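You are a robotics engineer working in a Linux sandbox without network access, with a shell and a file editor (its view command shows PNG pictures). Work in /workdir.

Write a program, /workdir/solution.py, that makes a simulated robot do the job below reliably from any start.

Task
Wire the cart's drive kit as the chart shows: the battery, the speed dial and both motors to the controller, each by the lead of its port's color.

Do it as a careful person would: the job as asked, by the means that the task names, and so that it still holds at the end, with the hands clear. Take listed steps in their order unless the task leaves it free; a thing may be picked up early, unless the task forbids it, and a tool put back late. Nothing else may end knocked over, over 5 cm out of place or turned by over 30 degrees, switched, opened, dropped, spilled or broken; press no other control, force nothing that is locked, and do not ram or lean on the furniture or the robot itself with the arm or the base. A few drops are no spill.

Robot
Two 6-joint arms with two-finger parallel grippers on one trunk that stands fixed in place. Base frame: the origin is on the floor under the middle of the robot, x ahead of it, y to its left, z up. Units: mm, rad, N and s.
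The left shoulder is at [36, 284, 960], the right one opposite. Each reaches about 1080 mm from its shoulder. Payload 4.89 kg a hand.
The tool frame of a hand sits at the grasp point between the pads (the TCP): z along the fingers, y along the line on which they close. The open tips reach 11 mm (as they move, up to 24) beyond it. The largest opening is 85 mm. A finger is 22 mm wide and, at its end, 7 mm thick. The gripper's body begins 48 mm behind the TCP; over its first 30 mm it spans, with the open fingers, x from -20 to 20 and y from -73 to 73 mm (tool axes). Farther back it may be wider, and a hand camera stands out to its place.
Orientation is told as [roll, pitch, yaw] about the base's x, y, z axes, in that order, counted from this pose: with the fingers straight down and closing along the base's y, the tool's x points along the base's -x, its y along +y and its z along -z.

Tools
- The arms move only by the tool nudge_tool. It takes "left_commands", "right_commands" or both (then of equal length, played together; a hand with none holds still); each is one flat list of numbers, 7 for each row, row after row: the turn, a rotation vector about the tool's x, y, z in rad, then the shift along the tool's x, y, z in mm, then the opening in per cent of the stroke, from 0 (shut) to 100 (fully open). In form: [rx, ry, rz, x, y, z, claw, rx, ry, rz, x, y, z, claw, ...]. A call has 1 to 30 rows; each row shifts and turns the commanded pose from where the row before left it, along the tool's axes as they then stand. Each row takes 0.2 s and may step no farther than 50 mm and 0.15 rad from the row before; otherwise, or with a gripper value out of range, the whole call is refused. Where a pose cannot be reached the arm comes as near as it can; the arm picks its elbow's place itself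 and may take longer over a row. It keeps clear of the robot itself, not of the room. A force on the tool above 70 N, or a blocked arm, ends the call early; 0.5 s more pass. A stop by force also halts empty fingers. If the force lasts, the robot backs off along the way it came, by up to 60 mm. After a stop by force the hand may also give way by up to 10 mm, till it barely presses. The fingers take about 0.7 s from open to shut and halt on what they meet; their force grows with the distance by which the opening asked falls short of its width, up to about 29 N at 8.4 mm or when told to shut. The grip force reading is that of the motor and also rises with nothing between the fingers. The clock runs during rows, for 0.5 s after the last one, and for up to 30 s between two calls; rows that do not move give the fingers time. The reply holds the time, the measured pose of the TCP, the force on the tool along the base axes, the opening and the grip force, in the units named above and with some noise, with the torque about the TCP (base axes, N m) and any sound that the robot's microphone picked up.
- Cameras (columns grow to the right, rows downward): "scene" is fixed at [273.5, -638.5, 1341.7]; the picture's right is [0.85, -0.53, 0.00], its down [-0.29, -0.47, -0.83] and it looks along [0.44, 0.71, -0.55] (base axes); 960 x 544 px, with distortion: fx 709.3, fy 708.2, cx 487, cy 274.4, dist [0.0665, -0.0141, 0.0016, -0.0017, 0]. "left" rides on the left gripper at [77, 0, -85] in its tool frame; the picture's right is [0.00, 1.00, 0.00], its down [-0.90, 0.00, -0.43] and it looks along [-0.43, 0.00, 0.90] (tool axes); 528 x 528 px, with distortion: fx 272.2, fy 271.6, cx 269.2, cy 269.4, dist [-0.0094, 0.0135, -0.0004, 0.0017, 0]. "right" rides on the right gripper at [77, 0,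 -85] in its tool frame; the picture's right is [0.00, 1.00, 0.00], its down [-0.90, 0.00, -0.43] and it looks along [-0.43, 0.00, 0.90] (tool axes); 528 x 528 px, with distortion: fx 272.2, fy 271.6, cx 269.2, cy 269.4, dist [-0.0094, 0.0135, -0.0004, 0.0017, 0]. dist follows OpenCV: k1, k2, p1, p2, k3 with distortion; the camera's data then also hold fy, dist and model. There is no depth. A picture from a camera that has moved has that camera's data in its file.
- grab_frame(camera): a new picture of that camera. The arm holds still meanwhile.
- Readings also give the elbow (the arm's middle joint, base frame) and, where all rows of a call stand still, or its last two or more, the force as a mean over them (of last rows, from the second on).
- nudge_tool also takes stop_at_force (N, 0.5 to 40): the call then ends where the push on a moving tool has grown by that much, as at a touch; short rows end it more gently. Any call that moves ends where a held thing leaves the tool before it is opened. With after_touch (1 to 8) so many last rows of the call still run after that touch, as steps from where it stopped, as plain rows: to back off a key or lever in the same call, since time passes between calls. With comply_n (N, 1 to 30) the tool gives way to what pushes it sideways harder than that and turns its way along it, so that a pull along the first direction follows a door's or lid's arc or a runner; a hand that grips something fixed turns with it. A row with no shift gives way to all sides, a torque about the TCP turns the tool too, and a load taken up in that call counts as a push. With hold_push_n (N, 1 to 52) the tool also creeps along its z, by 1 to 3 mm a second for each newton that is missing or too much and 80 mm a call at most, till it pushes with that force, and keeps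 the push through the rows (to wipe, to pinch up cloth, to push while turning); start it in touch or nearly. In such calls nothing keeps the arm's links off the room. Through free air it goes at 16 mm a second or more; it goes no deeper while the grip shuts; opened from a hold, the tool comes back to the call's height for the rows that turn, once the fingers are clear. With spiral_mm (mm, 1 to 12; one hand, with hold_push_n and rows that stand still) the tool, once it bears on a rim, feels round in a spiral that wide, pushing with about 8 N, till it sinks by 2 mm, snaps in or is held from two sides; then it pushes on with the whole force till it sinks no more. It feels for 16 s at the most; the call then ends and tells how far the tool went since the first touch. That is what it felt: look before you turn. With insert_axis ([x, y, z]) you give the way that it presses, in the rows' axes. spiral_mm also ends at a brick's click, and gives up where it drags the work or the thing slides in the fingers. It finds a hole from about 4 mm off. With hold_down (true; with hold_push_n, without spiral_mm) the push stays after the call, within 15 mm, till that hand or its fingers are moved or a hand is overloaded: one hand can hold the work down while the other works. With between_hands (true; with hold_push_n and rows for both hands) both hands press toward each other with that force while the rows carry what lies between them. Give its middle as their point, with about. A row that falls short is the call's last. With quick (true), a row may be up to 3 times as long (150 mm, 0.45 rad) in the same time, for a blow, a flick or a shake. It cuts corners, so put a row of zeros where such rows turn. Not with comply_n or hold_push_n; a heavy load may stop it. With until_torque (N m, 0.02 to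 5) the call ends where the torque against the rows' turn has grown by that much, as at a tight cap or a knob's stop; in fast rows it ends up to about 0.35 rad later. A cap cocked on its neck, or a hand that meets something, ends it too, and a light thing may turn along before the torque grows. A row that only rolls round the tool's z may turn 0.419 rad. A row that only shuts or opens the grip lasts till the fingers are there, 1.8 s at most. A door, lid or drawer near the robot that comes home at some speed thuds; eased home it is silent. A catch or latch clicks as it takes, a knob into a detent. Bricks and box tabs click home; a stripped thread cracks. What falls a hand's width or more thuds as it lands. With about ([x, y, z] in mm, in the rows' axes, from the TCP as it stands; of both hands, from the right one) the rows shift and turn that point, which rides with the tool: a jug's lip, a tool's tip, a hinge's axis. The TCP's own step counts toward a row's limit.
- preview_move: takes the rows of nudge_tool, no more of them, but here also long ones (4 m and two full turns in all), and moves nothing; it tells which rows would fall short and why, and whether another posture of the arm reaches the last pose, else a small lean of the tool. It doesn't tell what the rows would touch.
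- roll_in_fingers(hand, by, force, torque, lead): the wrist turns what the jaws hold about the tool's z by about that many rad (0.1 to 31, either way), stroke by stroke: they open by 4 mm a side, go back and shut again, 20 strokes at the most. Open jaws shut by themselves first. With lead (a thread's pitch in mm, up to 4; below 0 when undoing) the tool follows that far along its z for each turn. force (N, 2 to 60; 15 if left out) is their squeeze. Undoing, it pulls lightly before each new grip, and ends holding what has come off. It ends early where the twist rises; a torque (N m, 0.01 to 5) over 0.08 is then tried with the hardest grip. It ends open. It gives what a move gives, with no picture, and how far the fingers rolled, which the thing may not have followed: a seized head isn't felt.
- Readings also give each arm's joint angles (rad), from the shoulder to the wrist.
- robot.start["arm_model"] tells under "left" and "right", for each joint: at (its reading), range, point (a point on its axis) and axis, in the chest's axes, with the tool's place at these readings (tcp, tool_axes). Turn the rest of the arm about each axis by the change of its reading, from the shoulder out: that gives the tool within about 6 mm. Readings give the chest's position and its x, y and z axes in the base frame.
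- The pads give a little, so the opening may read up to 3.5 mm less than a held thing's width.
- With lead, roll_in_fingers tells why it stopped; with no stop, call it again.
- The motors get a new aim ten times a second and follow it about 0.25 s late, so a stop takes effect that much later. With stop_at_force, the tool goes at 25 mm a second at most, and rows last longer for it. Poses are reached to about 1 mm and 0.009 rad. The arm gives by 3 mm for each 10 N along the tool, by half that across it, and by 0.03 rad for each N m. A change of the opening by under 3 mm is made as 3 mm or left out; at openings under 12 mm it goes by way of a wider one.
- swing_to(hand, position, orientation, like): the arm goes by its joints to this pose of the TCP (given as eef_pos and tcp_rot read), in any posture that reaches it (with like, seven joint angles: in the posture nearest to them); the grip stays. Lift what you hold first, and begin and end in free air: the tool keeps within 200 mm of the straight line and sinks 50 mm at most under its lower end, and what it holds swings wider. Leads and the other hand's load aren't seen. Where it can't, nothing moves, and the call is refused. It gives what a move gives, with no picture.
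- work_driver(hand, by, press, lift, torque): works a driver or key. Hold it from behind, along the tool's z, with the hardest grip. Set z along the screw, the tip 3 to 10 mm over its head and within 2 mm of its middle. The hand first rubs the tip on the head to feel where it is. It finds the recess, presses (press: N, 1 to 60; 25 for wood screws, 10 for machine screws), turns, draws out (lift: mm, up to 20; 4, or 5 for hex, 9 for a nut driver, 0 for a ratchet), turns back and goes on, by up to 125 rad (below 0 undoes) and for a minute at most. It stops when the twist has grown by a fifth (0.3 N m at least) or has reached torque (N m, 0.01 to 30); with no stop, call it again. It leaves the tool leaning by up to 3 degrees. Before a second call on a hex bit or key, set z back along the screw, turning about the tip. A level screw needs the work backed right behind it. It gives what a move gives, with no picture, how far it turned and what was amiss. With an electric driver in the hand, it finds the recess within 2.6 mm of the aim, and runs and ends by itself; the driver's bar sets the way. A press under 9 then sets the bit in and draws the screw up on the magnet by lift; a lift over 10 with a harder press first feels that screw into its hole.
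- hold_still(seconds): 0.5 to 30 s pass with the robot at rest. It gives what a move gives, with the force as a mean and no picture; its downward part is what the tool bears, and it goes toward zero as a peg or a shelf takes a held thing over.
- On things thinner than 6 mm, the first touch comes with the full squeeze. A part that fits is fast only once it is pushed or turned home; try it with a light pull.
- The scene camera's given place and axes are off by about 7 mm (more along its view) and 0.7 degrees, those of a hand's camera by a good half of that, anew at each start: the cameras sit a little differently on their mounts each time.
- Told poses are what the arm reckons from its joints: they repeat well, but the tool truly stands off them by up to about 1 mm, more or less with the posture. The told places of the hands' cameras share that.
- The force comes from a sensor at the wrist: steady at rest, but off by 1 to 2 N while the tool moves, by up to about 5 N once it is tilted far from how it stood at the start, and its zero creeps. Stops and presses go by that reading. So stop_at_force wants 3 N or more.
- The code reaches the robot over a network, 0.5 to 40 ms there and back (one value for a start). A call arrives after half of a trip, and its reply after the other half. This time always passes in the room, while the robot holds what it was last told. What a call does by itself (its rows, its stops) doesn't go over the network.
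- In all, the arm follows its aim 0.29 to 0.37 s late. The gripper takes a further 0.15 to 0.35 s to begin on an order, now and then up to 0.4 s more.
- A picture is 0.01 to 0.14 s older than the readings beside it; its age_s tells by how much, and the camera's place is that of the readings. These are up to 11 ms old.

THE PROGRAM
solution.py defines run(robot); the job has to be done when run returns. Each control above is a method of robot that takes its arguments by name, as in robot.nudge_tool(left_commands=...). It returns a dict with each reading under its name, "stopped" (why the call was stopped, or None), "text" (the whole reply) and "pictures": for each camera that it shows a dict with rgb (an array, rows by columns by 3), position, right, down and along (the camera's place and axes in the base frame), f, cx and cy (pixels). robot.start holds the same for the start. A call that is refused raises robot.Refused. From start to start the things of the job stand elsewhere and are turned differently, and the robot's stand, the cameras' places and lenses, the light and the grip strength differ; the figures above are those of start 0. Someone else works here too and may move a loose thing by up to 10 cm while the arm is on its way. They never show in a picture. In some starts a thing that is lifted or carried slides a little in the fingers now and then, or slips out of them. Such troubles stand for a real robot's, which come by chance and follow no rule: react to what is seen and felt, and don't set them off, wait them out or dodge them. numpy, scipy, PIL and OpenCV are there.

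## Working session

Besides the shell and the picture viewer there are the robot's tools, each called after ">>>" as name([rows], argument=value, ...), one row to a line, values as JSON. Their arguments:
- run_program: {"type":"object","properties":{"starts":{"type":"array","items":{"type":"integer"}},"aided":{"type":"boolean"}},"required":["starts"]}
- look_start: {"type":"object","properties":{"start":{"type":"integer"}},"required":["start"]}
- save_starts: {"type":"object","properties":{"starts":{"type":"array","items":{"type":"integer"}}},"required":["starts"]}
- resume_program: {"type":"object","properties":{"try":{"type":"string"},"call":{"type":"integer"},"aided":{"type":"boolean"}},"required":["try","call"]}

Start 0 reads:
time: 0.0
left_eef_pos: [523.2, 200.4, 1054.9]
left_tcp_rot: [-0.002, 0.002, 0.0]
left_ft_force: [0.0, 0.0, 0.0]
left_moment: [0.0, 0.0, 0.0]
left_finger_gap: 85.1
left_gripper_force: 0.1
left_joint angles: [0.176, 0.03, 0.0, 1.766, 1.796, 1.569, 0.176]
left_elbow: [71.1, 410.9, 1384.9]
right_eef_pos: [697.5, -360.1, 1055.2]
right_tcp_rot: [-0.002, -0.002, 0.0]
right_ft_force: [0.0, 0.0, 0.0]
right_moment: [0.0, 0.0, 0.0]
right_finger_gap: 85.1
right_gripper_force: 0.0
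right_joint angles: [-0.115, 0.335, 0.0, 1.401, 1.737, 1.573, -0.115]
right_elbow: [199.0, -429.0, 1360.9]
chest position: [0.2, 0.1, 959.9]
chest axes: [[1.0, -0.0004, 0.0], [0.0004, 1.0, 0.0], [0.0, 0.0, 1.0]]
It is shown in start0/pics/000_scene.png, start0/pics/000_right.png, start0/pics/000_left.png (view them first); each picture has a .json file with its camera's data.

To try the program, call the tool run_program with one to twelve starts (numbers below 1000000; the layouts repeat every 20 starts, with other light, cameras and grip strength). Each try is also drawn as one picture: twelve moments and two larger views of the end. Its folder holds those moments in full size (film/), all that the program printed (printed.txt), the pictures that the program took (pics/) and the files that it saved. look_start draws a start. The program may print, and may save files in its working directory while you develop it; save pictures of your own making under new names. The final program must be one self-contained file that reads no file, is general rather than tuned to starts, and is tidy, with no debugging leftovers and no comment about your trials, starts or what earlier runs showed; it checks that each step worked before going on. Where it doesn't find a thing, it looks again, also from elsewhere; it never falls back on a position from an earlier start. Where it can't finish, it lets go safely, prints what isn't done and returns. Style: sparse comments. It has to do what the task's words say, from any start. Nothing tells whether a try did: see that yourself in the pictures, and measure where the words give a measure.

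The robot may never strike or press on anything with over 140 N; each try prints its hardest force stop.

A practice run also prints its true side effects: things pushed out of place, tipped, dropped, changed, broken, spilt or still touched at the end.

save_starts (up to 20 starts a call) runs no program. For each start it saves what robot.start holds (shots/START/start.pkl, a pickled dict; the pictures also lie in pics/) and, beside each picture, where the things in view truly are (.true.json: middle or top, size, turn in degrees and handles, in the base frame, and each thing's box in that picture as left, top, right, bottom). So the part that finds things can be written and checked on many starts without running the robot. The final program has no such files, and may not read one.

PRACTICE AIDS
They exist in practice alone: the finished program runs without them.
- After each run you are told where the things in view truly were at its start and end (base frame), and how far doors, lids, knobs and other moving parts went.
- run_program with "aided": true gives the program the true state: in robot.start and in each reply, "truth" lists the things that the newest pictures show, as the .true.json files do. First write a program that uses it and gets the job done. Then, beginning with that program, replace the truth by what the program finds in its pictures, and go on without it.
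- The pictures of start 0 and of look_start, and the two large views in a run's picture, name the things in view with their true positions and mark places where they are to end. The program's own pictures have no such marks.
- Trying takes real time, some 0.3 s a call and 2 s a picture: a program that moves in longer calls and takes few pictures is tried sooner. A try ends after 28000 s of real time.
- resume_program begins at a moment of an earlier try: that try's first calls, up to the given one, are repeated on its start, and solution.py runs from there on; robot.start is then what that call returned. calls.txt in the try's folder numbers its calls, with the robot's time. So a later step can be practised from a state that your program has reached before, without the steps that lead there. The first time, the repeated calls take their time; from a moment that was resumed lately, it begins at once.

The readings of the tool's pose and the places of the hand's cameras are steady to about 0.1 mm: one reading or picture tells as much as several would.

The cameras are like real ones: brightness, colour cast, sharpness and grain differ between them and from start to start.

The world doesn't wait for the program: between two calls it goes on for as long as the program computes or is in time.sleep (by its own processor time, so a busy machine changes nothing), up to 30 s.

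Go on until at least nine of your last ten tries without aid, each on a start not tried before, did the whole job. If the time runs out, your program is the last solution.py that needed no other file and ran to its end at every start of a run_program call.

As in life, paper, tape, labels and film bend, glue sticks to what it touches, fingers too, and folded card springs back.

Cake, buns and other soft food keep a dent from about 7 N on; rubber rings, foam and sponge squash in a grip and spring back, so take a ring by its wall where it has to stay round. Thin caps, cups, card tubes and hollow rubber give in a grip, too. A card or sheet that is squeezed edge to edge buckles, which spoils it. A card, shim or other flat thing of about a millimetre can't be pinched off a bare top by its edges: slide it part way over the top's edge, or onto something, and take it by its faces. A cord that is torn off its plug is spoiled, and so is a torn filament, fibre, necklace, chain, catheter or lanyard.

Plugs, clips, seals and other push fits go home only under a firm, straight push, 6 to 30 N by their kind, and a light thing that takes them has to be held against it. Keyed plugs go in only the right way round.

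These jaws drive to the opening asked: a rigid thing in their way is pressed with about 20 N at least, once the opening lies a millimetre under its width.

```bash
cd /workdir; ls -laR . | head -50; cat start0/pics/*.json; nproc; free -g; python3 -c "import cv2, numpy, scipy, sys; print(cv2.__version__, numpy.__version__, scipy.__version__, sys.version)"
```

```text
.:
total 16
drwxr-xr-x  4 agent agent 4096 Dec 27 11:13 .
drwxr-xr-x 22 root  root  4096 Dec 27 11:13 ..
drwxr-xr-x  2 agent agent 4096 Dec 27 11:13 pics
drwxr-xr-x  3 agent agent 4096 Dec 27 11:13 start0

./pics:
total 8
drwxr-xr-x 2 agent agent 4096 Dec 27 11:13 .
drwxr-xr-x 4 agent agent 4096 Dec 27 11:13 ..

./start0:
total 12
drwxr-xr-x 3 agent agent 4096 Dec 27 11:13 .
drwxr-xr-x 4 agent agent 4096 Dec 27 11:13 ..
drwxr-xr-x 2 agent agent 4096 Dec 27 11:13 pics

./start0/pics:
total 1448
drwxr-xr-x 2 agent agent   4096 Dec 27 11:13 .
drwxr-xr-x 3 agent agent   4096 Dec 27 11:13 ..
-rw-r--r-- 1 agent agent    273 Jan  1  1970 000_left.json
-rw-r--r-- 1 agent agent 417777 Jan  1  1970 000_left.png
-rw-r--r-- 1 agent agent    273 Jan  1  1970 000_right.json
-rw-r--r-- 1 agent agent 311617 Jan  1  1970 000_right.png
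-rw-r--r-- 1 agent agent    275 Jan  1  1970 000_scene.json
-rw-r--r-- 1 agent agent 727688 Jan  1  1970 000_scene.png
{"position": [447.1, 200.2, 1139.5], "right": [0.0013, 1.0, 0.0003], "down": [0.9032, -0.0014, 0.4294], "along": [0.4294, -0.0003, -0.9032], "f": 272.2, "cx": 269.2, "cy": 269.4, "fy": 271.6, "dist": [-0.0094, 0.0135, -0.0004, 0.0017, 0], "model": "radial", "age_s": 0.035}{"position": [621.3, -358.2, 1138.9], "right": [0.0016, 1.0, -0.0001], "down": [0.902, -0.0014, 0.4318], "along": [0.4318, -0.0009, -0.902], "f": 272.2, "cx": 269.2, "cy": 269.4, "fy": 271.6, "dist": [-0.0094, 0.0135, -0.0004, 0.0017, 0], "model": "radial", "age_s": 0.027}{"position": [273.5, -638.5, 1341.7], "right": [0.8469, -0.5318, 0.0], "down": [-0.293, -0.4666, -0.8345], "along": [0.4438, 0.7068, -0.5509], "f": 709.3, "cx": 487.0, "cy": 274.4, "fy": 708.2, "dist": [0.0665, -0.0141, 0.0016, -0.0017, 0], "model": "radial", "age_s": 0.055}2
               total        used        free      shared  buff/cache   available
Mem:               3           0           3           0           0           3
Swap:              0           0           0
4.12.0 2.3.5 1.16.1 3.13.15 (main, Aug  5 2026, 12:25:43) [GCC 15.3.0]
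```

View /workdir/start0/pics/000_scene.png

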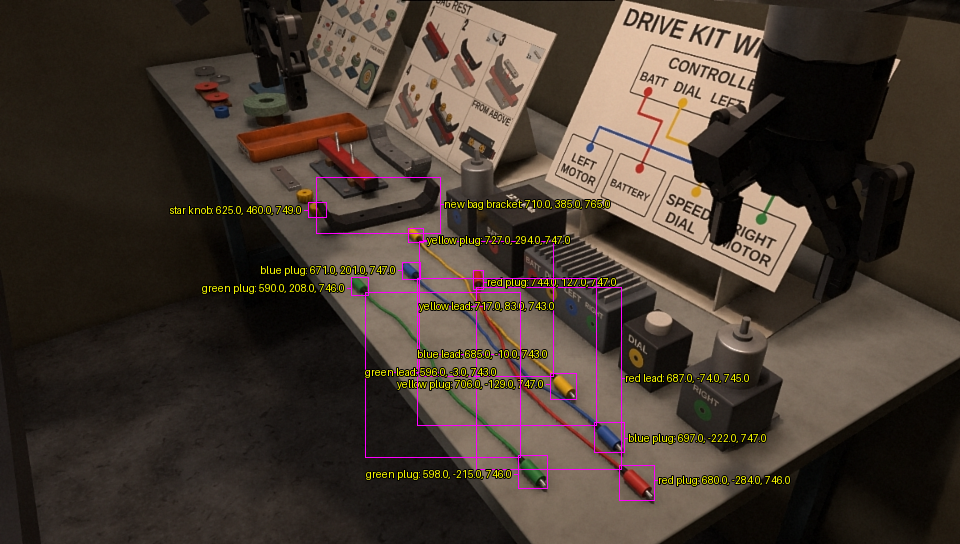

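View /workdir/start0/pics/000_right.png

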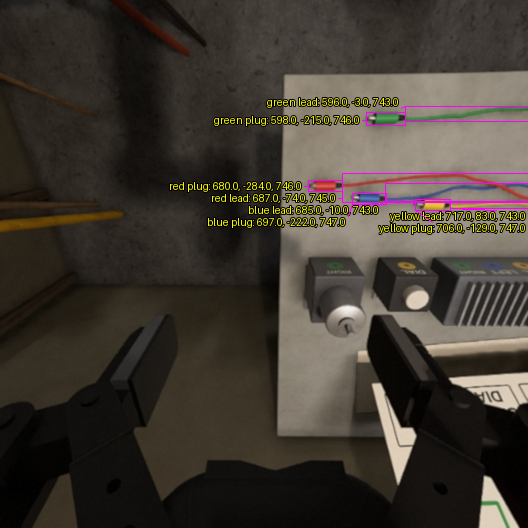

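View /workdir/start0/pics/000_left.png

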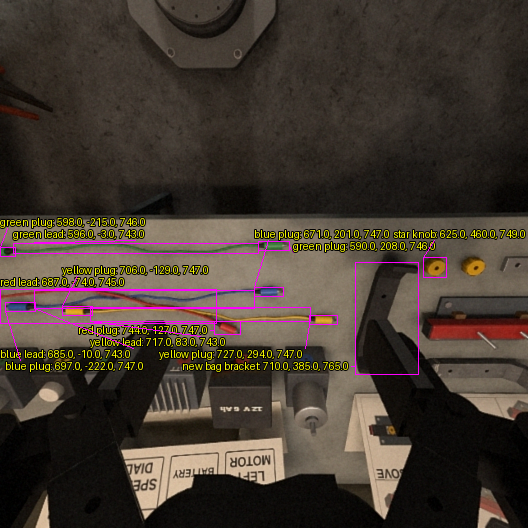

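>>> save_starts(starts=[0,1,2,3,4,5,6,7,8,9,10,11,12,13,14,15,16,17,18,19])

```text
shots/0: start.pkl, pics/000_scene.true.json, pics/000_right.true.json, pics/000_left.true.json
shots/1: start.pkl, pics/000_scene.true.json, pics/000_right.true.json, pics/000_left.true.json
shots/2: start.pkl, pics/000_scene.true.json, pics/000_right.true.json, pics/000_left.true.json
shots/3: start.pkl, pics/000_scene.true.json, pics/000_right.true.json, pics/000_left.true.json
shots/4: start.pkl, pics/000_scene.true.json, pics/000_right.true.json, pics/000_left.true.json
shots/5: start.pkl, pics/000_scene.true.json, pics/000_right.true.json, pics/000_left.true.json
shots/6: start.pkl, pics/000_scene.true.json, pics/000_right.true.json, pics/000_left.true.json
shots/7: start.pkl, pics/000_scene.true.json, pics/000_right.true.json, pics/000_left.true.json
shots/8: start.pkl, pics/000_scene.true.json, pics/000_right.true.json, pics/000_left.true.json
shots/9: start.pkl, pics/000_scene.true.json, pics/000_right.true.json, pics/000_left.true.json
shots/10: start.pkl, pics/000_scene.true.json, pics/000_right.true.json, pics/000_left.true.json
shots/11: start.pkl, pics/000_scene.true.json, pics/000_right.true.json, pics/000_left.true.json
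shots/12: start.pkl, pics/000_scene.true.json, pics/000_right.true.json, pics/000_left.true.json
shots/13: start.pkl, pics/000_scene.true.json, pics/000_right.true.json, pics/000_left.true.json
shots/14: start.pkl, pics/000_scene.true.json, pics/000_right.true.json, pics/000_left.true.json
shots/15: start.pkl, pics/000_scene.true.json, pics/000_right.true.json, pics/000_left.true.json
shots/16: start.pkl, pics/000_scene.true.json, pics/000_right.true.json, pics/000_left.true.json
shots/17: start.pkl, pics/000_scene.true.json, pics/000_right.true.json, pics/000_left.true.json
shots/18: start.pkl, pics/000_scene.true.json, pics/000_right.true.json, pics/000_left.true.json
shots/19: start.pkl, pics/000_scene.true.json, pics/000_right.true.json, pics/000_left.true.json
```

```bash
cd /workdir; ls shots/0 shots/0/pics; cat shots/0/pics/000_scene.true.json; echo; cat shots/0/pics/000_left.true.json; echo; cat shots/0/pics/000_right.true.json; python3 -c "
import pickle
d=pickle.load(open('shots/0/start.pkl','rb'))
for k,v in d.items():
    if k=='pictures':
        for c,p in v.items(): print(c,{a:(b if a!='rgb' else b.shape) for a,b in p.items()})
    else: print(k,v)
"
```

```text
shots/0:
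pics
start.pkl

shots/0/pics:
000_left.json
000_left.png
000_left.true.json
000_right.json
000_right.png
000_right.true.json
000_scene.json
000_scene.png
000_scene.true.json
{"time_s": 0.0, "things": [{"name": "red lead", "centre": [687.0, -74.0, 745.0], "corners": [[680.0, -263.0, 746.0], [734.0, 108.0, 747.0], [734.0, 108.0, 747.0], [680.0, -263.0, 746.0]], "top_z": 747.0, "box": [476, 287, 621, 469]}, {"name": "red plug", "centre": [744.0, 127.0, 747.0], "size": [14.0, 14.0, 48.0], "yaw": 155.0, "tilt": 89, "foot_top_z": [737.0, 757.0], "box": [473, 270, 483, 289]}, {"name": "red plug", "centre": [680.0, -284.0, 746.0], "size": [14.0, 14.0, 48.0], "yaw": 1.0, "tilt": 90, "foot_top_z": [737.0, 756.0], "box": [619, 465, 654, 500]}, {"name": "yellow lead", "centre": [717.0, 83.0, 743.0], "corners": [[708.0, -107.0, 747.0], [726.0, 272.0, 747.0], [726.0, 272.0, 747.0], [708.0, -107.0, 747.0]], "top_z": 747.0, "box": [419, 241, 553, 376]}, {"name": "yellow plug", "centre": [727.0, 294.0, 747.0], "size": [14.0, 14.0, 48.0], "yaw": -3.0, "tilt": 90, "foot_top_z": [740.0, 754.0], "box": [408, 228, 423, 242]}, {"name": "yellow plug", "centre": [706.0, -129.0, 747.0], "size": [14.0, 14.0, 48.0], "yaw": -3.0, "tilt": 90, "foot_top_z": [740.0, 754.0], "box": [550, 373, 576, 399]}, {"name": "blue lead", "centre": [685.0, -10.0, 743.0], "corners": [[698.0, -200.0, 747.0], [698.0, -200.0, 747.0], [671.0, 179.0, 747.0], [671.0, 179.0, 747.0]], "top_z": 747.0, "box": [417, 278, 596, 425]}, {"name": "blue plug", "centre": [671.0, 201.0, 747.0], "size": [14.0, 14.0, 48.0], "yaw": 2.0, "tilt": 90, "foot_top_z": [740.0, 754.0], "box": [402, 262, 420, 279]}, {"name": "blue plug", "centre": [697.0, -222.0, 747.0], "size": [14.0, 14.0, 48.0], "yaw": -2.0, "tilt": 90, "foot_top_z": [740.0, 754.0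], "box": [594, 422, 624, 452]}, {"name": "green lead", "centre": [596.0, -3.0, 743.0], "corners": [[597.0, -194.0, 746.0], [597.0, -194.0, 746.0], [590.0, 186.0, 746.0], [590.0, 186.0, 746.0]], "top_z": 746.0, "box": [365, 292, 520, 457]}, {"name": "green plug", "centre": [590.0, 208.0, 746.0], "size": [14.0, 14.0, 48.0], "yaw": 1.0, "tilt": 90, "foot_top_z": [737.0, 756.0], "box": [351, 277, 368, 295]}, {"name": "green plug", "centre": [598.0, -215.0, 746.0], "size": [14.0, 14.0, 48.0], "yaw": -179.0, "tilt": 90, "foot_top_z": [737.0, 756.0], "box": [518, 455, 547, 488]}, {"name": "new bag bracket", "centre": [710.0, 385.0, 765.0], "size": [208.0, 36.0, 50.0], "yaw": -6.0, "tilt": 0, "foot_top_z": [740.0, 790.0], "box": [316, 177, 440, 233]}, {"name": "star knob", "centre": [625.0, 460.0, 749.0], "size": [26.0, 26.0, 18.0], "yaw": -90.0, "tilt": 0, "foot_top_z": [740.0, 758.0], "box": [308, 202, 326, 217]}]}
{"time_s": 0.0, "things": [{"name": "red lead", "centre": [687.0, -74.0, 745.0], "corners": [[680.0, -263.0, 746.0], [734.0, 108.0, 747.0], [734.0, 108.0, 747.0], [680.0, -263.0, 746.0]], "top_z": 747.0, "box": [0, 289, 216, 323]}, {"name": "red plug", "centre": [744.0, 127.0, 747.0], "size": [14.0, 14.0, 48.0], "yaw": 155.0, "tilt": 89, "foot_top_z": [737.0, 757.0], "box": [214, 321, 240, 334]}, {"name": "red plug", "centre": [680.0, -284.0, 746.0], "size": [14.0, 14.0, 48.0], "yaw": 1.0, "tilt": 90, "foot_top_z": [737.0, 756.0]}, {"name": "yellow lead", "centre": [717.0, 83.0, 743.0], "corners": [[708.0, -107.0, 747.0], [726.0, 272.0, 747.0], [726.0, 272.0, 747.0], [708.0, -107.0, 747.0]], "top_z": 747.0, "box": [90, 307, 310, 321]}, {"name": "yellow plug", "centre": [727.0, 294.0, 747.0], "size": [14.0, 14.0, 48.0], "yaw": -3.0, "tilt": 90, "foot_top_z": [740.0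, 754.0], "box": [309, 315, 337, 324]}, {"name": "yellow plug", "centre": [706.0, -129.0, 747.0], "size": [14.0, 14.0, 48.0], "yaw": -3.0, "tilt": 90, "foot_top_z": [740.0, 754.0], "box": [62, 306, 92, 315]}, {"name": "blue lead", "centre": [685.0, -10.0, 743.0], "corners": [[698.0, -200.0, 747.0], [698.0, -200.0, 747.0], [671.0, 179.0, 747.0], [671.0, 179.0, 747.0]], "top_z": 747.0, "box": [34, 290, 254, 308]}, {"name": "blue plug", "centre": [671.0, 201.0, 747.0], "size": [14.0, 14.0, 48.0], "yaw": 2.0, "tilt": 90, "foot_top_z": [740.0, 754.0], "box": [254, 287, 283, 296]}, {"name": "blue plug", "centre": [697.0, -222.0, 747.0], "size": [14.0, 14.0, 48.0], "yaw": -2.0, "tilt": 90, "foot_top_z": [740.0, 754.0], "box": [5, 302, 35, 311]}, {"name": "green lead", "centre": [596.0, -3.0, 743.0], "corners": [[597.0, -194.0, 746.0], [597.0, -194.0, 746.0], [590.0, 186.0, 746.0], [590.0, 186.0, 746.0]], "top_z": 746.0, "box": [13, 243, 258, 253]}, {"name": "green plug", "centre": [590.0, 208.0, 746.0], "size": [14.0, 14.0, 48.0], "yaw": 1.0, "tilt": 90, "foot_top_z": [737.0, 756.0], "box": [258, 241, 289, 250]}, {"name": "green plug", "centre": [598.0, -215.0, 746.0], "size": [14.0, 14.0, 48.0], "yaw": -179.0, "tilt": 90, "foot_top_z": [737.0, 756.0], "box": [0, 247, 15, 256]}, {"name": "new bag bracket", "centre": [710.0, 385.0, 765.0], "size": [208.0, 36.0, 50.0], "yaw": -6.0, "tilt": 0, "foot_top_z": [740.0, 790.0], "box": [355, 262, 418, 374]}, {"name": "star knob", "centre": [625.0, 460.0, 749.0], "size": [26.0, 26.0, 18.0], "yaw": -90.0, "tilt": 0, "foot_top_z": [740.0, 758.0], "box": [423, 257, 446, 277]}]}
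{"time_s": 0.0, "things": [{"name": "red lead", "centre": [687.0, -74.0, 745.0], "corners": [[680.0, -263.0, 746.0], [734.0, 108.0, 747.0], [734.0, 108.0, 747.0], [680.0, -263.0, 746.0]], "top_z": 747.0, "box": [342, 173, 542, 202]}, {"name": "red plug", "centre": [744.0, 127.0, 747.0], "size": [14.0, 14.0, 48.0], "yaw": 155.0, "tilt": 89, "foot_top_z": [737.0, 757.0]}, {"name": "red plug", "centre": [680.0, -284.0, 746.0], "size": [14.0, 14.0, 48.0], "yaw": 1.0, "tilt": 90, "foot_top_z": [737.0, 756.0], "box": [308, 180, 342, 191]}, {"name": "yellow lead", "centre": [717.0, 83.0, 743.0], "corners": [[708.0, -107.0, 747.0], [726.0, 272.0, 747.0], [726.0, 272.0, 747.0], [708.0, -107.0, 747.0]], "top_z": 747.0, "box": [450, 201, 542, 208]}, {"name": "yellow plug", "centre": [727.0, 294.0, 747.0], "size": [14.0, 14.0, 48.0], "yaw": -3.0, "tilt": 90, "foot_top_z": [740.0, 754.0]}, {"name": "yellow plug", "centre": [706.0, -129.0, 747.0], "size": [14.0, 14.0, 48.0], "yaw": -3.0, "tilt": 90, "foot_top_z": [740.0, 754.0], "box": [415, 199, 450, 210]}, {"name": "blue lead", "centre": [685.0, -10.0, 743.0], "corners": [[698.0, -200.0, 747.0], [698.0, -200.0, 747.0], [671.0, 179.0, 747.0], [671.0, 179.0, 747.0]], "top_z": 747.0, "box": [385, 183, 542, 201]}, {"name": "blue plug", "centre": [671.0, 201.0, 747.0], "size": [14.0, 14.0, 48.0], "yaw": 2.0, "tilt": 90, "foot_top_z": [740.0, 754.0]}, {"name": "blue plug", "centre": [697.0, -222.0, 747.0], "size": [14.0, 14.0, 48.0], "yaw": -2.0, "tilt": 90, "foot_top_z": [740.0, 754.0], "box": [352, 193, 386, 204]}, {"name": "green lead", "centre": [596.0, -3.0, 743.0], "corners": [[597.0, -194.0, 746.0], [597.0, -194.0, 746.0], [590.0, 186.0, 746.0], [590.0, 186.0, 746.0]], "top_z": 746.0, "box": [405, 106, 544, 121]}, {"name": "green plug",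 "centre": [590.0, 208.0, 746.0], "size": [14.0, 14.0, 48.0], "yaw": 1.0, "tilt": 90, "foot_top_z": [737.0, 756.0]}, {"name": "green plug", "centre": [598.0, -215.0, 746.0], "size": [14.0, 14.0, 48.0], "yaw": -179.0, "tilt": 90, "foot_top_z": [737.0, 756.0], "box": [366, 112, 405, 125]}, {"name": "new bag bracket", "centre": [710.0, 385.0, 765.0], "size": [208.0, 36.0, 50.0], "yaw": -6.0, "tilt": 0, "foot_top_z": [740.0, 790.0]}, {"name": "star knob", "centre": [625.0, 460.0, 749.0], "size": [26.0, 26.0, 18.0], "yaw": -90.0, "tilt": 0, "foot_top_z": [740.0, 758.0]}]}stopped None
text time: 0.0
left_eef_pos: [523.2, 200.4, 1054.9]
left_tcp_rot: [-0.002, 0.002, 0.0]
left_ft_force: [0.0, 0.0, 0.0]
left_moment: [0.0, 0.0, 0.0]
left_finger_gap: 85.1
left_gripper_force: 0.1
left_joint angles: [0.176, 0.03, 0.0, 1.766, 1.796, 1.569, 0.176]
left_elbow: [71.1, 410.9, 1384.9]
right_eef_pos: [697.5, -360.1, 1055.2]
right_tcp_rot: [-0.002, -0.002, 0.0]
right_ft_force: [0.0, 0.0, 0.0]
right_moment: [0.0, 0.0, 0.0]
right_finger_gap: 85.1
right_gripper_force: 0.0
right_joint angles: [-0.115, 0.335, 0.0, 1.401, 1.737, 1.573, -0.115]
right_elbow: [199.0, -429.0, 1360.9]
chest position: [0.2, 0.1, 959.9]
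chest axes: [[1.0, -0.0004, 0.0], [0.0004, 1.0, 0.0], [0.0, 0.0, 1.0]]
time 0.0
left_eef_pos [523.2, 200.4, 1054.9]
left_tcp_rot [-0.002, 0.002, 0.0]
left_ft_force [0.0, 0.0, 0.0]
left_moment [0.0, 0.0, 0.0]
left_finger_gap 85.1
left_gripper_force 0.1
left_joint angles [0.176, 0.03, 0.0, 1.766, 1.796, 1.569, 0.176]
left_elbow [71.1, 410.9, 1384.9]
right_eef_pos [697.5, -360.1, 1055.2]
right_tcp_rot [-0.002, -0.002, 0.0]
right_ft_force [0.0, 0.0, 0.0]
right_moment [0.0, 0.0, 0.0]
right_finger_gap 85.1
right_gripper_force 0.0
right_joint angles [-0.115, 0.335, 0.0, 1.401, 1.737, 1.573, -0.115]
right_elbow [199.0, -429.0, 1360.9]
chest position [0.2, 0.1, 959.9]
chest axes [[1.0, -0.0004, 0.0], [0.0004, 1.0, 0.0], [0.0, 0.0, 1.0]]
scene {'position': array([ 273.5, -638.5, 1341.7]), 'right': array([ 0.8469, -0.5318,  0.    ]), 'down': array([-0.293 , -0.4666, -0.8345]), 'along': array([ 0.4438,  0.7068, -0.5509]), 'f': 709.3, 'cx': 487.0, 'cy': 274.4, 'fy': 708.2, 'dist': array([ 0.0665, -0.0141,  0.0016, -0.0017,  0.    ]), 'model': 'radial', 'age_s': 0.055, 'rgb': (544, 960, 3)}
right {'position': array([ 621.3, -358.2, 1138.9]), 'right': array([ 1.6e-03,  1.0e+00, -1.0e-04]), 'down': array([ 0.902 , -0.0014,  0.4318]), 'along': array([ 4.318e-01, -9.000e-04, -9.020e-01]), 'f': 272.2, 'cx': 269.2, 'cy': 269.4, 'fy': 271.6, 'dist': array([-0.0094,  0.0135, -0.0004,  0.0017,  0.    ]), 'model': 'radial', 'age_s': 0.027, 'rgb': (528, 528, 3)}
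left {'position': array([ 447.1,  200.2, 1139.5]), 'right': array([1.3e-03, 1.0e+00, 3.0e-04]), 'down': array([ 0.9032, -0.0014,  0.4294]), 'along': array([ 4.294e-01, -3.000e-04, -9.032e-01]), 'f': 272.2, 'cx': 269.2, 'cy': 269.4, 'fy': 271.6, 'dist': array([-0.0094,  0.0135, -0.0004,  0.0017,  0.    ]), 'model': 'radial', 'age_s': 0.035, 'rgb': (528, 528, 3)}
arm_model {'left': {'at': [0.17645, 0.0295, 0.0, 1.76715, 1.79594, 1.56853, 0.17628], 'range': [[-2.96706, 2.96706], [-1.65806, 1.95477], [0.0, 0.0], [0.03491, 2.86234], [-1.15192, 4.76475], [-2.96706, 2.96706], [-3.05433, 3.05433]], 'point': [[60.0, 420.0, 0.0], [35.8, 284.1, 0.0], [35.8, 284.1, 0.0], [71.1, 410.9, 424.8], [447.2, 343.8, 337.0], [424.9, 218.8, 337.0], [523.3, 201.0, 237.0]], 'axis': [[0.0, 0.0, -1.0], [0.1756, 0.9845, 0.0], [0.0, 0.0, 0.0], [0.1756, 0.9845, 0.0], [-0.1756, -0.9845, 0.0], [0.9845, -0.1756, -0.0008], [0.0011, 0.0021, 1.0]], 'slides': [False, False, False, False, False, False, False], 'tcp': [523.1, 200.7, 94.9], 'tool_axes': [[-1.0, 0.0002, 0.0011], [0.0002, 1.0, -0.0021], [-0.0011, -0.0021, -1.0]]}, 'right': {'at': [-0.11554, 0.33441, 0.0, 1.4015, 1.73748, 1.57289, -0.11519], 'range': [[-2.96706, 2.96706], [-1.65806, 1.95477], [0.0, 0.0], [0.03491, 2.86234], [-1.15192, 4.76475], [-2.96706, 2.96706], [-3.05433, 3.05433]], 'point': [[60.0, -420.0, 0.0], [75.9, -282.9, 0.0], [75.9, -282.9, 0.0], [199.4, -429.1, 401.5], [583.5, -473.7, 337.0], [598.1, -347.6, 337.0], [697.6, -359.3, 237.1]], 'axis': [[0.0, 0.0, 1.0], [0.1153, 0.9933, 0.0], [0.0, 0.0, 0.0], [0.1153, 0.9933, 0.0], [-0.1153, -0.9933, 0.0], [-0.9933, 0.1153, -0.0015], [0.0012, -0.0023, -1.0]], 'slides': [False, False, False, False, False, False, False], 'tcp': [697.7, -359.7, 95.1], 'tool_axes': [[-1.0, 0.0004, -0.0012],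 [0.0004, 1.0, -0.0023], [0.0012, -0.0023, -1.0]]}}
```

View /workdir/shots/0/pics/000_scene.png

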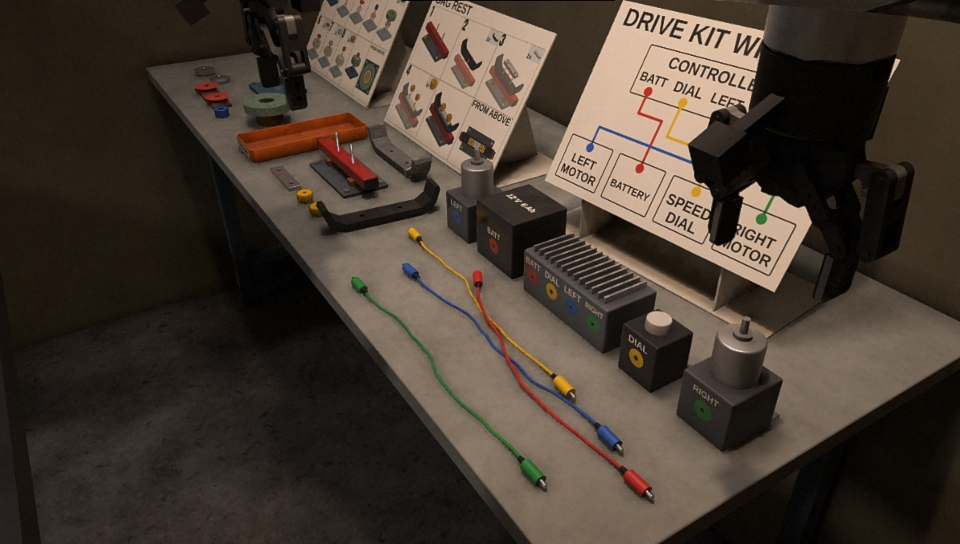

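```bash
cd /workdir; mkdir -p dev v; cat > dev/mont.py <<'E'
import cv2,sys,numpy as np
def mont(files,out,cols,scale=1.0):
    ims=[cv2.imread(f) if isinstance(f,str) else f for f in files]
    ims=[cv2.resize(i,None,fx=scale,fy=scale,interpolation=cv2.INTER_AREA if scale<1 else cv2.INTER_CUBIC) for i in ims]
    h=max(i.shape[0] for i in ims);w=max(i.shape[1] for i in ims)
    rows=(len(ims)+cols-1)//cols
    M=np.zeros((rows*h,cols*w,3),np.uint8)
    for k,i in enumerate(ims):
        M[k//cols*h:k//cols*h+i.shape[0],k%cols*w:k%cols*w+i.shape[1]]=i
    cv2.imwrite(out,M)
if __name__=='__main__':
    mont(sys.argv[4:],sys.argv[1],int(sys.argv[2]),float(sys.argv[3]))
E
python3 dev/mont.py v/a.jpg 3 0.66 shots/{1,2,3,4,5,6,7,8,9}/pics/000_scene.png
python3 dev/mont.py v/b.jpg 3 0.66 shots/{10,11,12,13,14,15,16,17,18,19}/pics/000_scene.png
python3 - <<'E'
import json,pickle
for s in range(20):
    t=json.load(open(f'shots/{s}/pics/000_scene.true.json'))['things']
    d=pickle.load(open(f'shots/{s}/start.pkl','rb'))
    print(s,d['left_eef_pos'],d['right_eef_pos'],d['chest position'],d['pictures']['scene']['position'])
    print('   ',[(x['name'][0],*[int(c) for c in x['centre']],int(x['yaw'])) for x in t if 'plug' in x['name']])
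    print('   ',[(x['name'],*[int(c) for c in x['centre']]) for x in t if 'plug' not in x['name'] and 'lead' not in x['name']])
E
```

```text
0 [523.2, 200.4, 1054.9] [697.5, -360.1, 1055.2] [0.2, 0.1, 959.9] [ 273.5 -638.5 1341.7]
    [('r', 744, 127, 747, 155), ('r', 680, -284, 746, 1), ('y', 727, 294, 747, -3), ('y', 706, -129, 747, -3), ('b', 671, 201, 747, 2), ('b', 697, -222, 747, -2), ('g', 590, 208, 746, 1), ('g', 598, -215, 746, -179)]
    [('new bag bracket', 710, 385, 765), ('star knob', 625, 460, 749)]
1 [532.4, 175.6, 1042.2] [610.1, -246.0, 1057.5] [-0.1, -0.1, 959.9] [ 550.9  -44.1 1735.5]
    [('r', 678, 174, 746, -179), ('r', 682, -249, 746, 1), ('y', 622, 290, 747, -177), ('y', 647, -132, 747, 3), ('b', 713, 301, 747, 4), ('b', 744, -122, 747, 4), ('g', 582, 209, 746, 5), ('g', 616, -213, 746, -175)]
    [('new bag bracket', 710, 385, 765), ('star knob', 625, 460, 749)]
2 [552.3, 96.9, 1092.2] [663.6, -371.3, 1030.7] [-0.1, 0.2, 960.1] [ 208.7  999.  1944.1]
    [('r', 731, 201, 746, 179), ('r', 727, -222, 746, -1), ('y', 769, 29, 746, 179), ('y', 772, -395, 746, 0), ('b', 783, 111, 747, 0), ('b', 787, -313, 747, 1), ('g', 671, 92, 746, -5), ('g', 635, -330, 746, 175)]
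    [('new bag bracket', 760, 285, 765), ('star knob', 675, 360, 749)]
3 [673.1, 272.3, 1057.0] [525.6, -193.3, 1061.8] [0.1, 0.1, 960.0] [ 539.  -620.8 1438. ]
    [('r', 686, 222, 746, -179), ('r', 691, -202, 746, 1), ('y', 598, 263, 747, -175), ('y', 641, -159, 747, 6), ('b', 749, 222, 747, -3), ('b', 725, -201, 747, -3), ('g', 635, 245, 746, -3), ('g', 581, -173, 746, 173)]
    [('new bag bracket', 710, 385, 765), ('star knob', 625, 460, 749), ('star knob', 625, 520, 749)]
4 [624.3, 182.5, 1061.4] [599.4, -349.8, 1084.2] [0.0, 0.0, 960.0] [ 499.5  625.2 1333.1]
    [('r', 732, 131, 746, 180), ('r', 730, -292, 746, 0), ('y', 715, 201, 747, 177), ('y', 696, -222, 747, -3), ('b', 802, 231, 747, -5), ('b', 768, -191, 747, -5), ('g', 646, 128, 746, 2), ('g', 660, -295, 746, -178)]
    [('new bag bracket', 760, 335, 765), ('star knob', 675, 410, 749), ('star knob', 675, 470, 749)]
5 [529.2, 184.4, 1057.1] [621.1, -364.4, 1075.4] [0.2, 0.0, 959.9] [ 352.9   25.4 1701. ]
    [('r', 661, 146, 746, -176), ('r', 700, -276, 746, 2), ('y', 663, 37, 746, -177), ('y', 670, -385, 746, 0), ('b', 753, 80, 747, -6), ('b', 711, -341, 747, -6), ('g', 613, 48, 746, -2), ('g', 597, -375, 746, 178)]
    [('new bag bracket', 710, 285, 765), ('star knob', 625, 360, 749), ('star knob', 625, 420, 749)]
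6 [551.0, 103.5, 1060.5] [624.2, -384.8, 1019.7] [-0.0, 0.0, 960.0] [ 705.3  521.3 1514.8]
    [('r', 752, 182, 746, 180), ('r', 749, -242, 746, 0), ('y', 668, 15, 746, 9), ('y', 746, -401, 746, -170), ('b', 715, 84, 747, -172), ('b', 678, -326, 747, 2), ('g', 591, 47, 746, 3), ('g', 612, -376, 746, -177)]
    [('new bag bracket', 710, 285, 765), ('star knob', 625, 360, 749), ('star knob', 625, 420, 749)]
7 [558.2, 204.5, 1096.7] [629.9, -213.8, 1089.7] [0.1, -0.1, 959.9] [ 513.1  647.7 1413. ]
    [('r', 699, 270, 746, 180), ('r', 697, -153, 746, 0), ('y', 665, 250, 747, 175), ('y', 638, -172, 747, -4), ('b', 744, 159, 747, 0), ('b', 746, -265, 747, 0), ('g', 577, 208, 746, 1), ('g', 584, -216, 746, -179)]
    [('new bag bracket', 710, 385, 765), ('star knob', 625, 460, 749)]
8 [628.8, 235.9, 1049.5] [495.8, -261.2, 1104.2] [0.1, 0.2, 959.9] [ 595.4  615.8 1464.3]
    [('r', 804, 240, 746, 173), ('r', 752, -180, 746, -7), ('y', 746, 211, 747, 173), ('y', 694, -210, 747, -7), ('b', 755, 143, 747, -2), ('b', 738, -280, 747, -2), ('g', 650, 166, 746, -2), ('g', 633, -257, 746, 178)]
    [('new bag bracket', 760, 335, 765), ('star knob', 675, 410, 749), ('star knob', 675, 470, 749)]
9 [529.9, 182.9, 1103.1] [606.3, -321.2, 1104.2] [0.2, 0.0, 960.1] [ 234.9  828.5 1543.8]
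    [('r', 804, 238, 746, 169), ('r', 724, -178, 746, -11), ('y', 706, 177, 747, 176), ('y', 681, -246, 747, -3), ('b', 773, 149, 747, 7), ('b', 758, -274, 747, -2), ('g', 671, 120, 746, -4), ('g', 642, -303, 746, 176)]
    [('star knob', 675, 410, 749), ('new bag bracket', 760, 335, 765)]
10 [615.0, 192.3, 1085.2] [665.5, -338.9, 1090.1] [0.1, 0.0, 959.8] [ 417.4 -119.7 1757.1]
    [('r', 692, 152, 746, -180), ('r', 718, -271, 746, 2), ('y', 655, 151, 747, -179), ('y', 659, -272, 747, 1), ('b', 692, 283, 747, 10), ('b', 739, -135, 747, -172), ('g', 638, 217, 746, -5), ('g', 599, -205, 746, 175)]
    [('new bag bracket', 710, 385, 765), ('star knob', 625, 460, 749)]
11 [521.5, 206.3, 1031.1] [591.1, -336.7, 1108.8] [0.1, 0.0, 960.0] [ 568.4  558.3 1491. ]
    [('r', 683, 169, 746, -179), ('r', 690, -255, 746, 1), ('y', 661, 92, 747, 176), ('y', 640, -331, 747, -3), ('b', 764, 239, 747, -5), ('b', 729, -183, 747, -5), ('g', 627, 165, 746, -6), ('g', 584, -256, 746, 174)]
    [('new bag bracket', 710, 335, 765), ('star knob', 625, 410, 749), ('star knob', 625, 470, 749)]
12 [520.7, 206.8, 1085.2] [641.2, -367.0, 1118.1] [-0.0, -0.2, 960.0] [ 554.7  606.2 1426.6]
    [('r', 677, 246, 746, -177), ('r', 699, -178, 746, 3), ('y', 673, 162, 747, 178), ('y', 658, -261, 746, -2), ('b', 757, 196, 747, 0), ('b', 757, -227, 747, 0), ('g', 601, 80, 746, 7), ('g', 649, -341, 746, -173)]
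    [('new bag bracket', 710, 335, 765), ('star knob', 625, 410, 749), ('star knob', 625, 470, 749)]
13 [585.9, 172.5, 1099.2] [512.3, -226.8, 1024.5] [0.1, -0.1, 960.0] [ 466.3  670.5 1359.9]
    [('r', 754, 149, 746, 173), ('r', 700, -271, 746, -7), ('y', 672, 129, 747, 176), ('y', 652, -294, 747, -3), ('b', 704, 250, 746, -179), ('b', 772, -156, 746, 31), ('g', 601, 227, 746, -1), ('g', 595, -197, 746, 179)]
    [('new bag bracket', 710, 385, 765)]
14 [538.1, 160.1, 1028.3] [531.0, -179.5, 1036.6] [-0.0, 0.0, 960.0] [ 573.1  675.3 1371.8]
    [('r', 744, 119, 746, 156), ('r', 710, -297, 746, 5), ('y', 665, 269, 747, -2), ('y', 655, -154, 747, -1), ('b', 744, 251, 747, -179), ('b', 750, -172, 747, 2), ('g', 637, 199, 746, 16), ('g', 687, -217, 746, -176)]
    [('new bag bracket', 710, 385, 765), ('star knob', 625, 460, 749)]
15 [533.5, 171.3, 1011.7] [621.3, -303.9, 1069.8] [0.1, -0.0, 959.9] [ 487.  -210.8 1699.3]
    [('r', 720, 295, 746, -176), ('r', 748, -128, 746, 4), ('y', 668, 204, 747, 179), ('y', 664, -219, 747, -1), ('b', 718, 133, 747, -5), ('b', 683, -289, 747, -5), ('g', 595, 160, 746, 3), ('g', 617, -263, 746, -177)]
    [('new bag bracket', 710, 385, 765), ('star knob', 625, 460, 749), ('star knob', 625, 520, 749)]
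16 [535.3, 166.3, 1048.3] [610.2, -265.5, 1092.6] [-0.0, -0.1, 960.0] [ 214.2 1090.3 1997.1]
    [('r', 661, 292, 746, 8), ('r', 679, -125, 747, -166), ('y', 648, 135, 746, -174), ('y', 666, -288, 746, 4), ('b', 762, 302, 747, 0), ('b', 758, -122, 747, 0), ('g', 630, 204, 746, -2), ('g', 616, -219, 746, 178)]
    [('new bag bracket', 710, 385, 765), ('star knob', 625, 460, 749)]
17 [534.1, 170.4, 1017.2] [518.3, -213.2, 1075.8] [-0.2, -0.1, 960.0] [ 505.8   37.6 1730.9]
    [('r', 683, 120, 746, -174), ('r', 723, -302, 746, 5), ('y', 648, 161, 747, -178), ('y', 669, -262, 747, 3), ('b', 715, 215, 747, 2), ('b', 726, -208, 747, 2), ('g', 606, 176, 746, 2), ('g', 623, -248, 746, -178)]
    [('new bag bracket', 710, 385, 765), ('star knob', 625, 460, 749), ('star knob', 625, 520, 749)]
18 [670.2, 343.0, 1081.2] [582.3, -248.2, 1090.1] [0.1, 0.1, 960.0] [ 294.   393.6 1600. ]
    [('r', 755, 309, 746, -180), ('r', 759, -114, 747, -2), ('y', 716, 130, 747, -153), ('y', 749, -287, 746, -1), ('b', 678, 245, 747, 6), ('b', 720, -177, 747, 6), ('g', 603, 199, 746, -1), ('g', 599, -225, 746, 179)]
    [('new bag bracket', 710, 385, 765), ('star knob', 625, 460, 749), ('star knob', 625, 520, 749), ('cracked bag bracket', 840, 575, 765)]
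19 [539.7, 246.8, 1050.3] [599.9, -208.8, 1049.2] [0.0, -0.1, 960.1] [ 534.1  151.1 1733.3]
    [('r', 696, 203, 746, 180), ('r', 693, -221, 746, 0), ('y', 633, 176, 747, -179), ('y', 642, -247, 747, 1), ('b', 730, 147, 747, 2), ('b', 743, -276, 747, 2), ('g', 582, 158, 746, 3), ('g', 603, -265, 746, -177)]
    [('new bag bracket', 710, 385, 765), ('star knob', 625, 460, 749), ('star knob', 625, 520, 749)]
```

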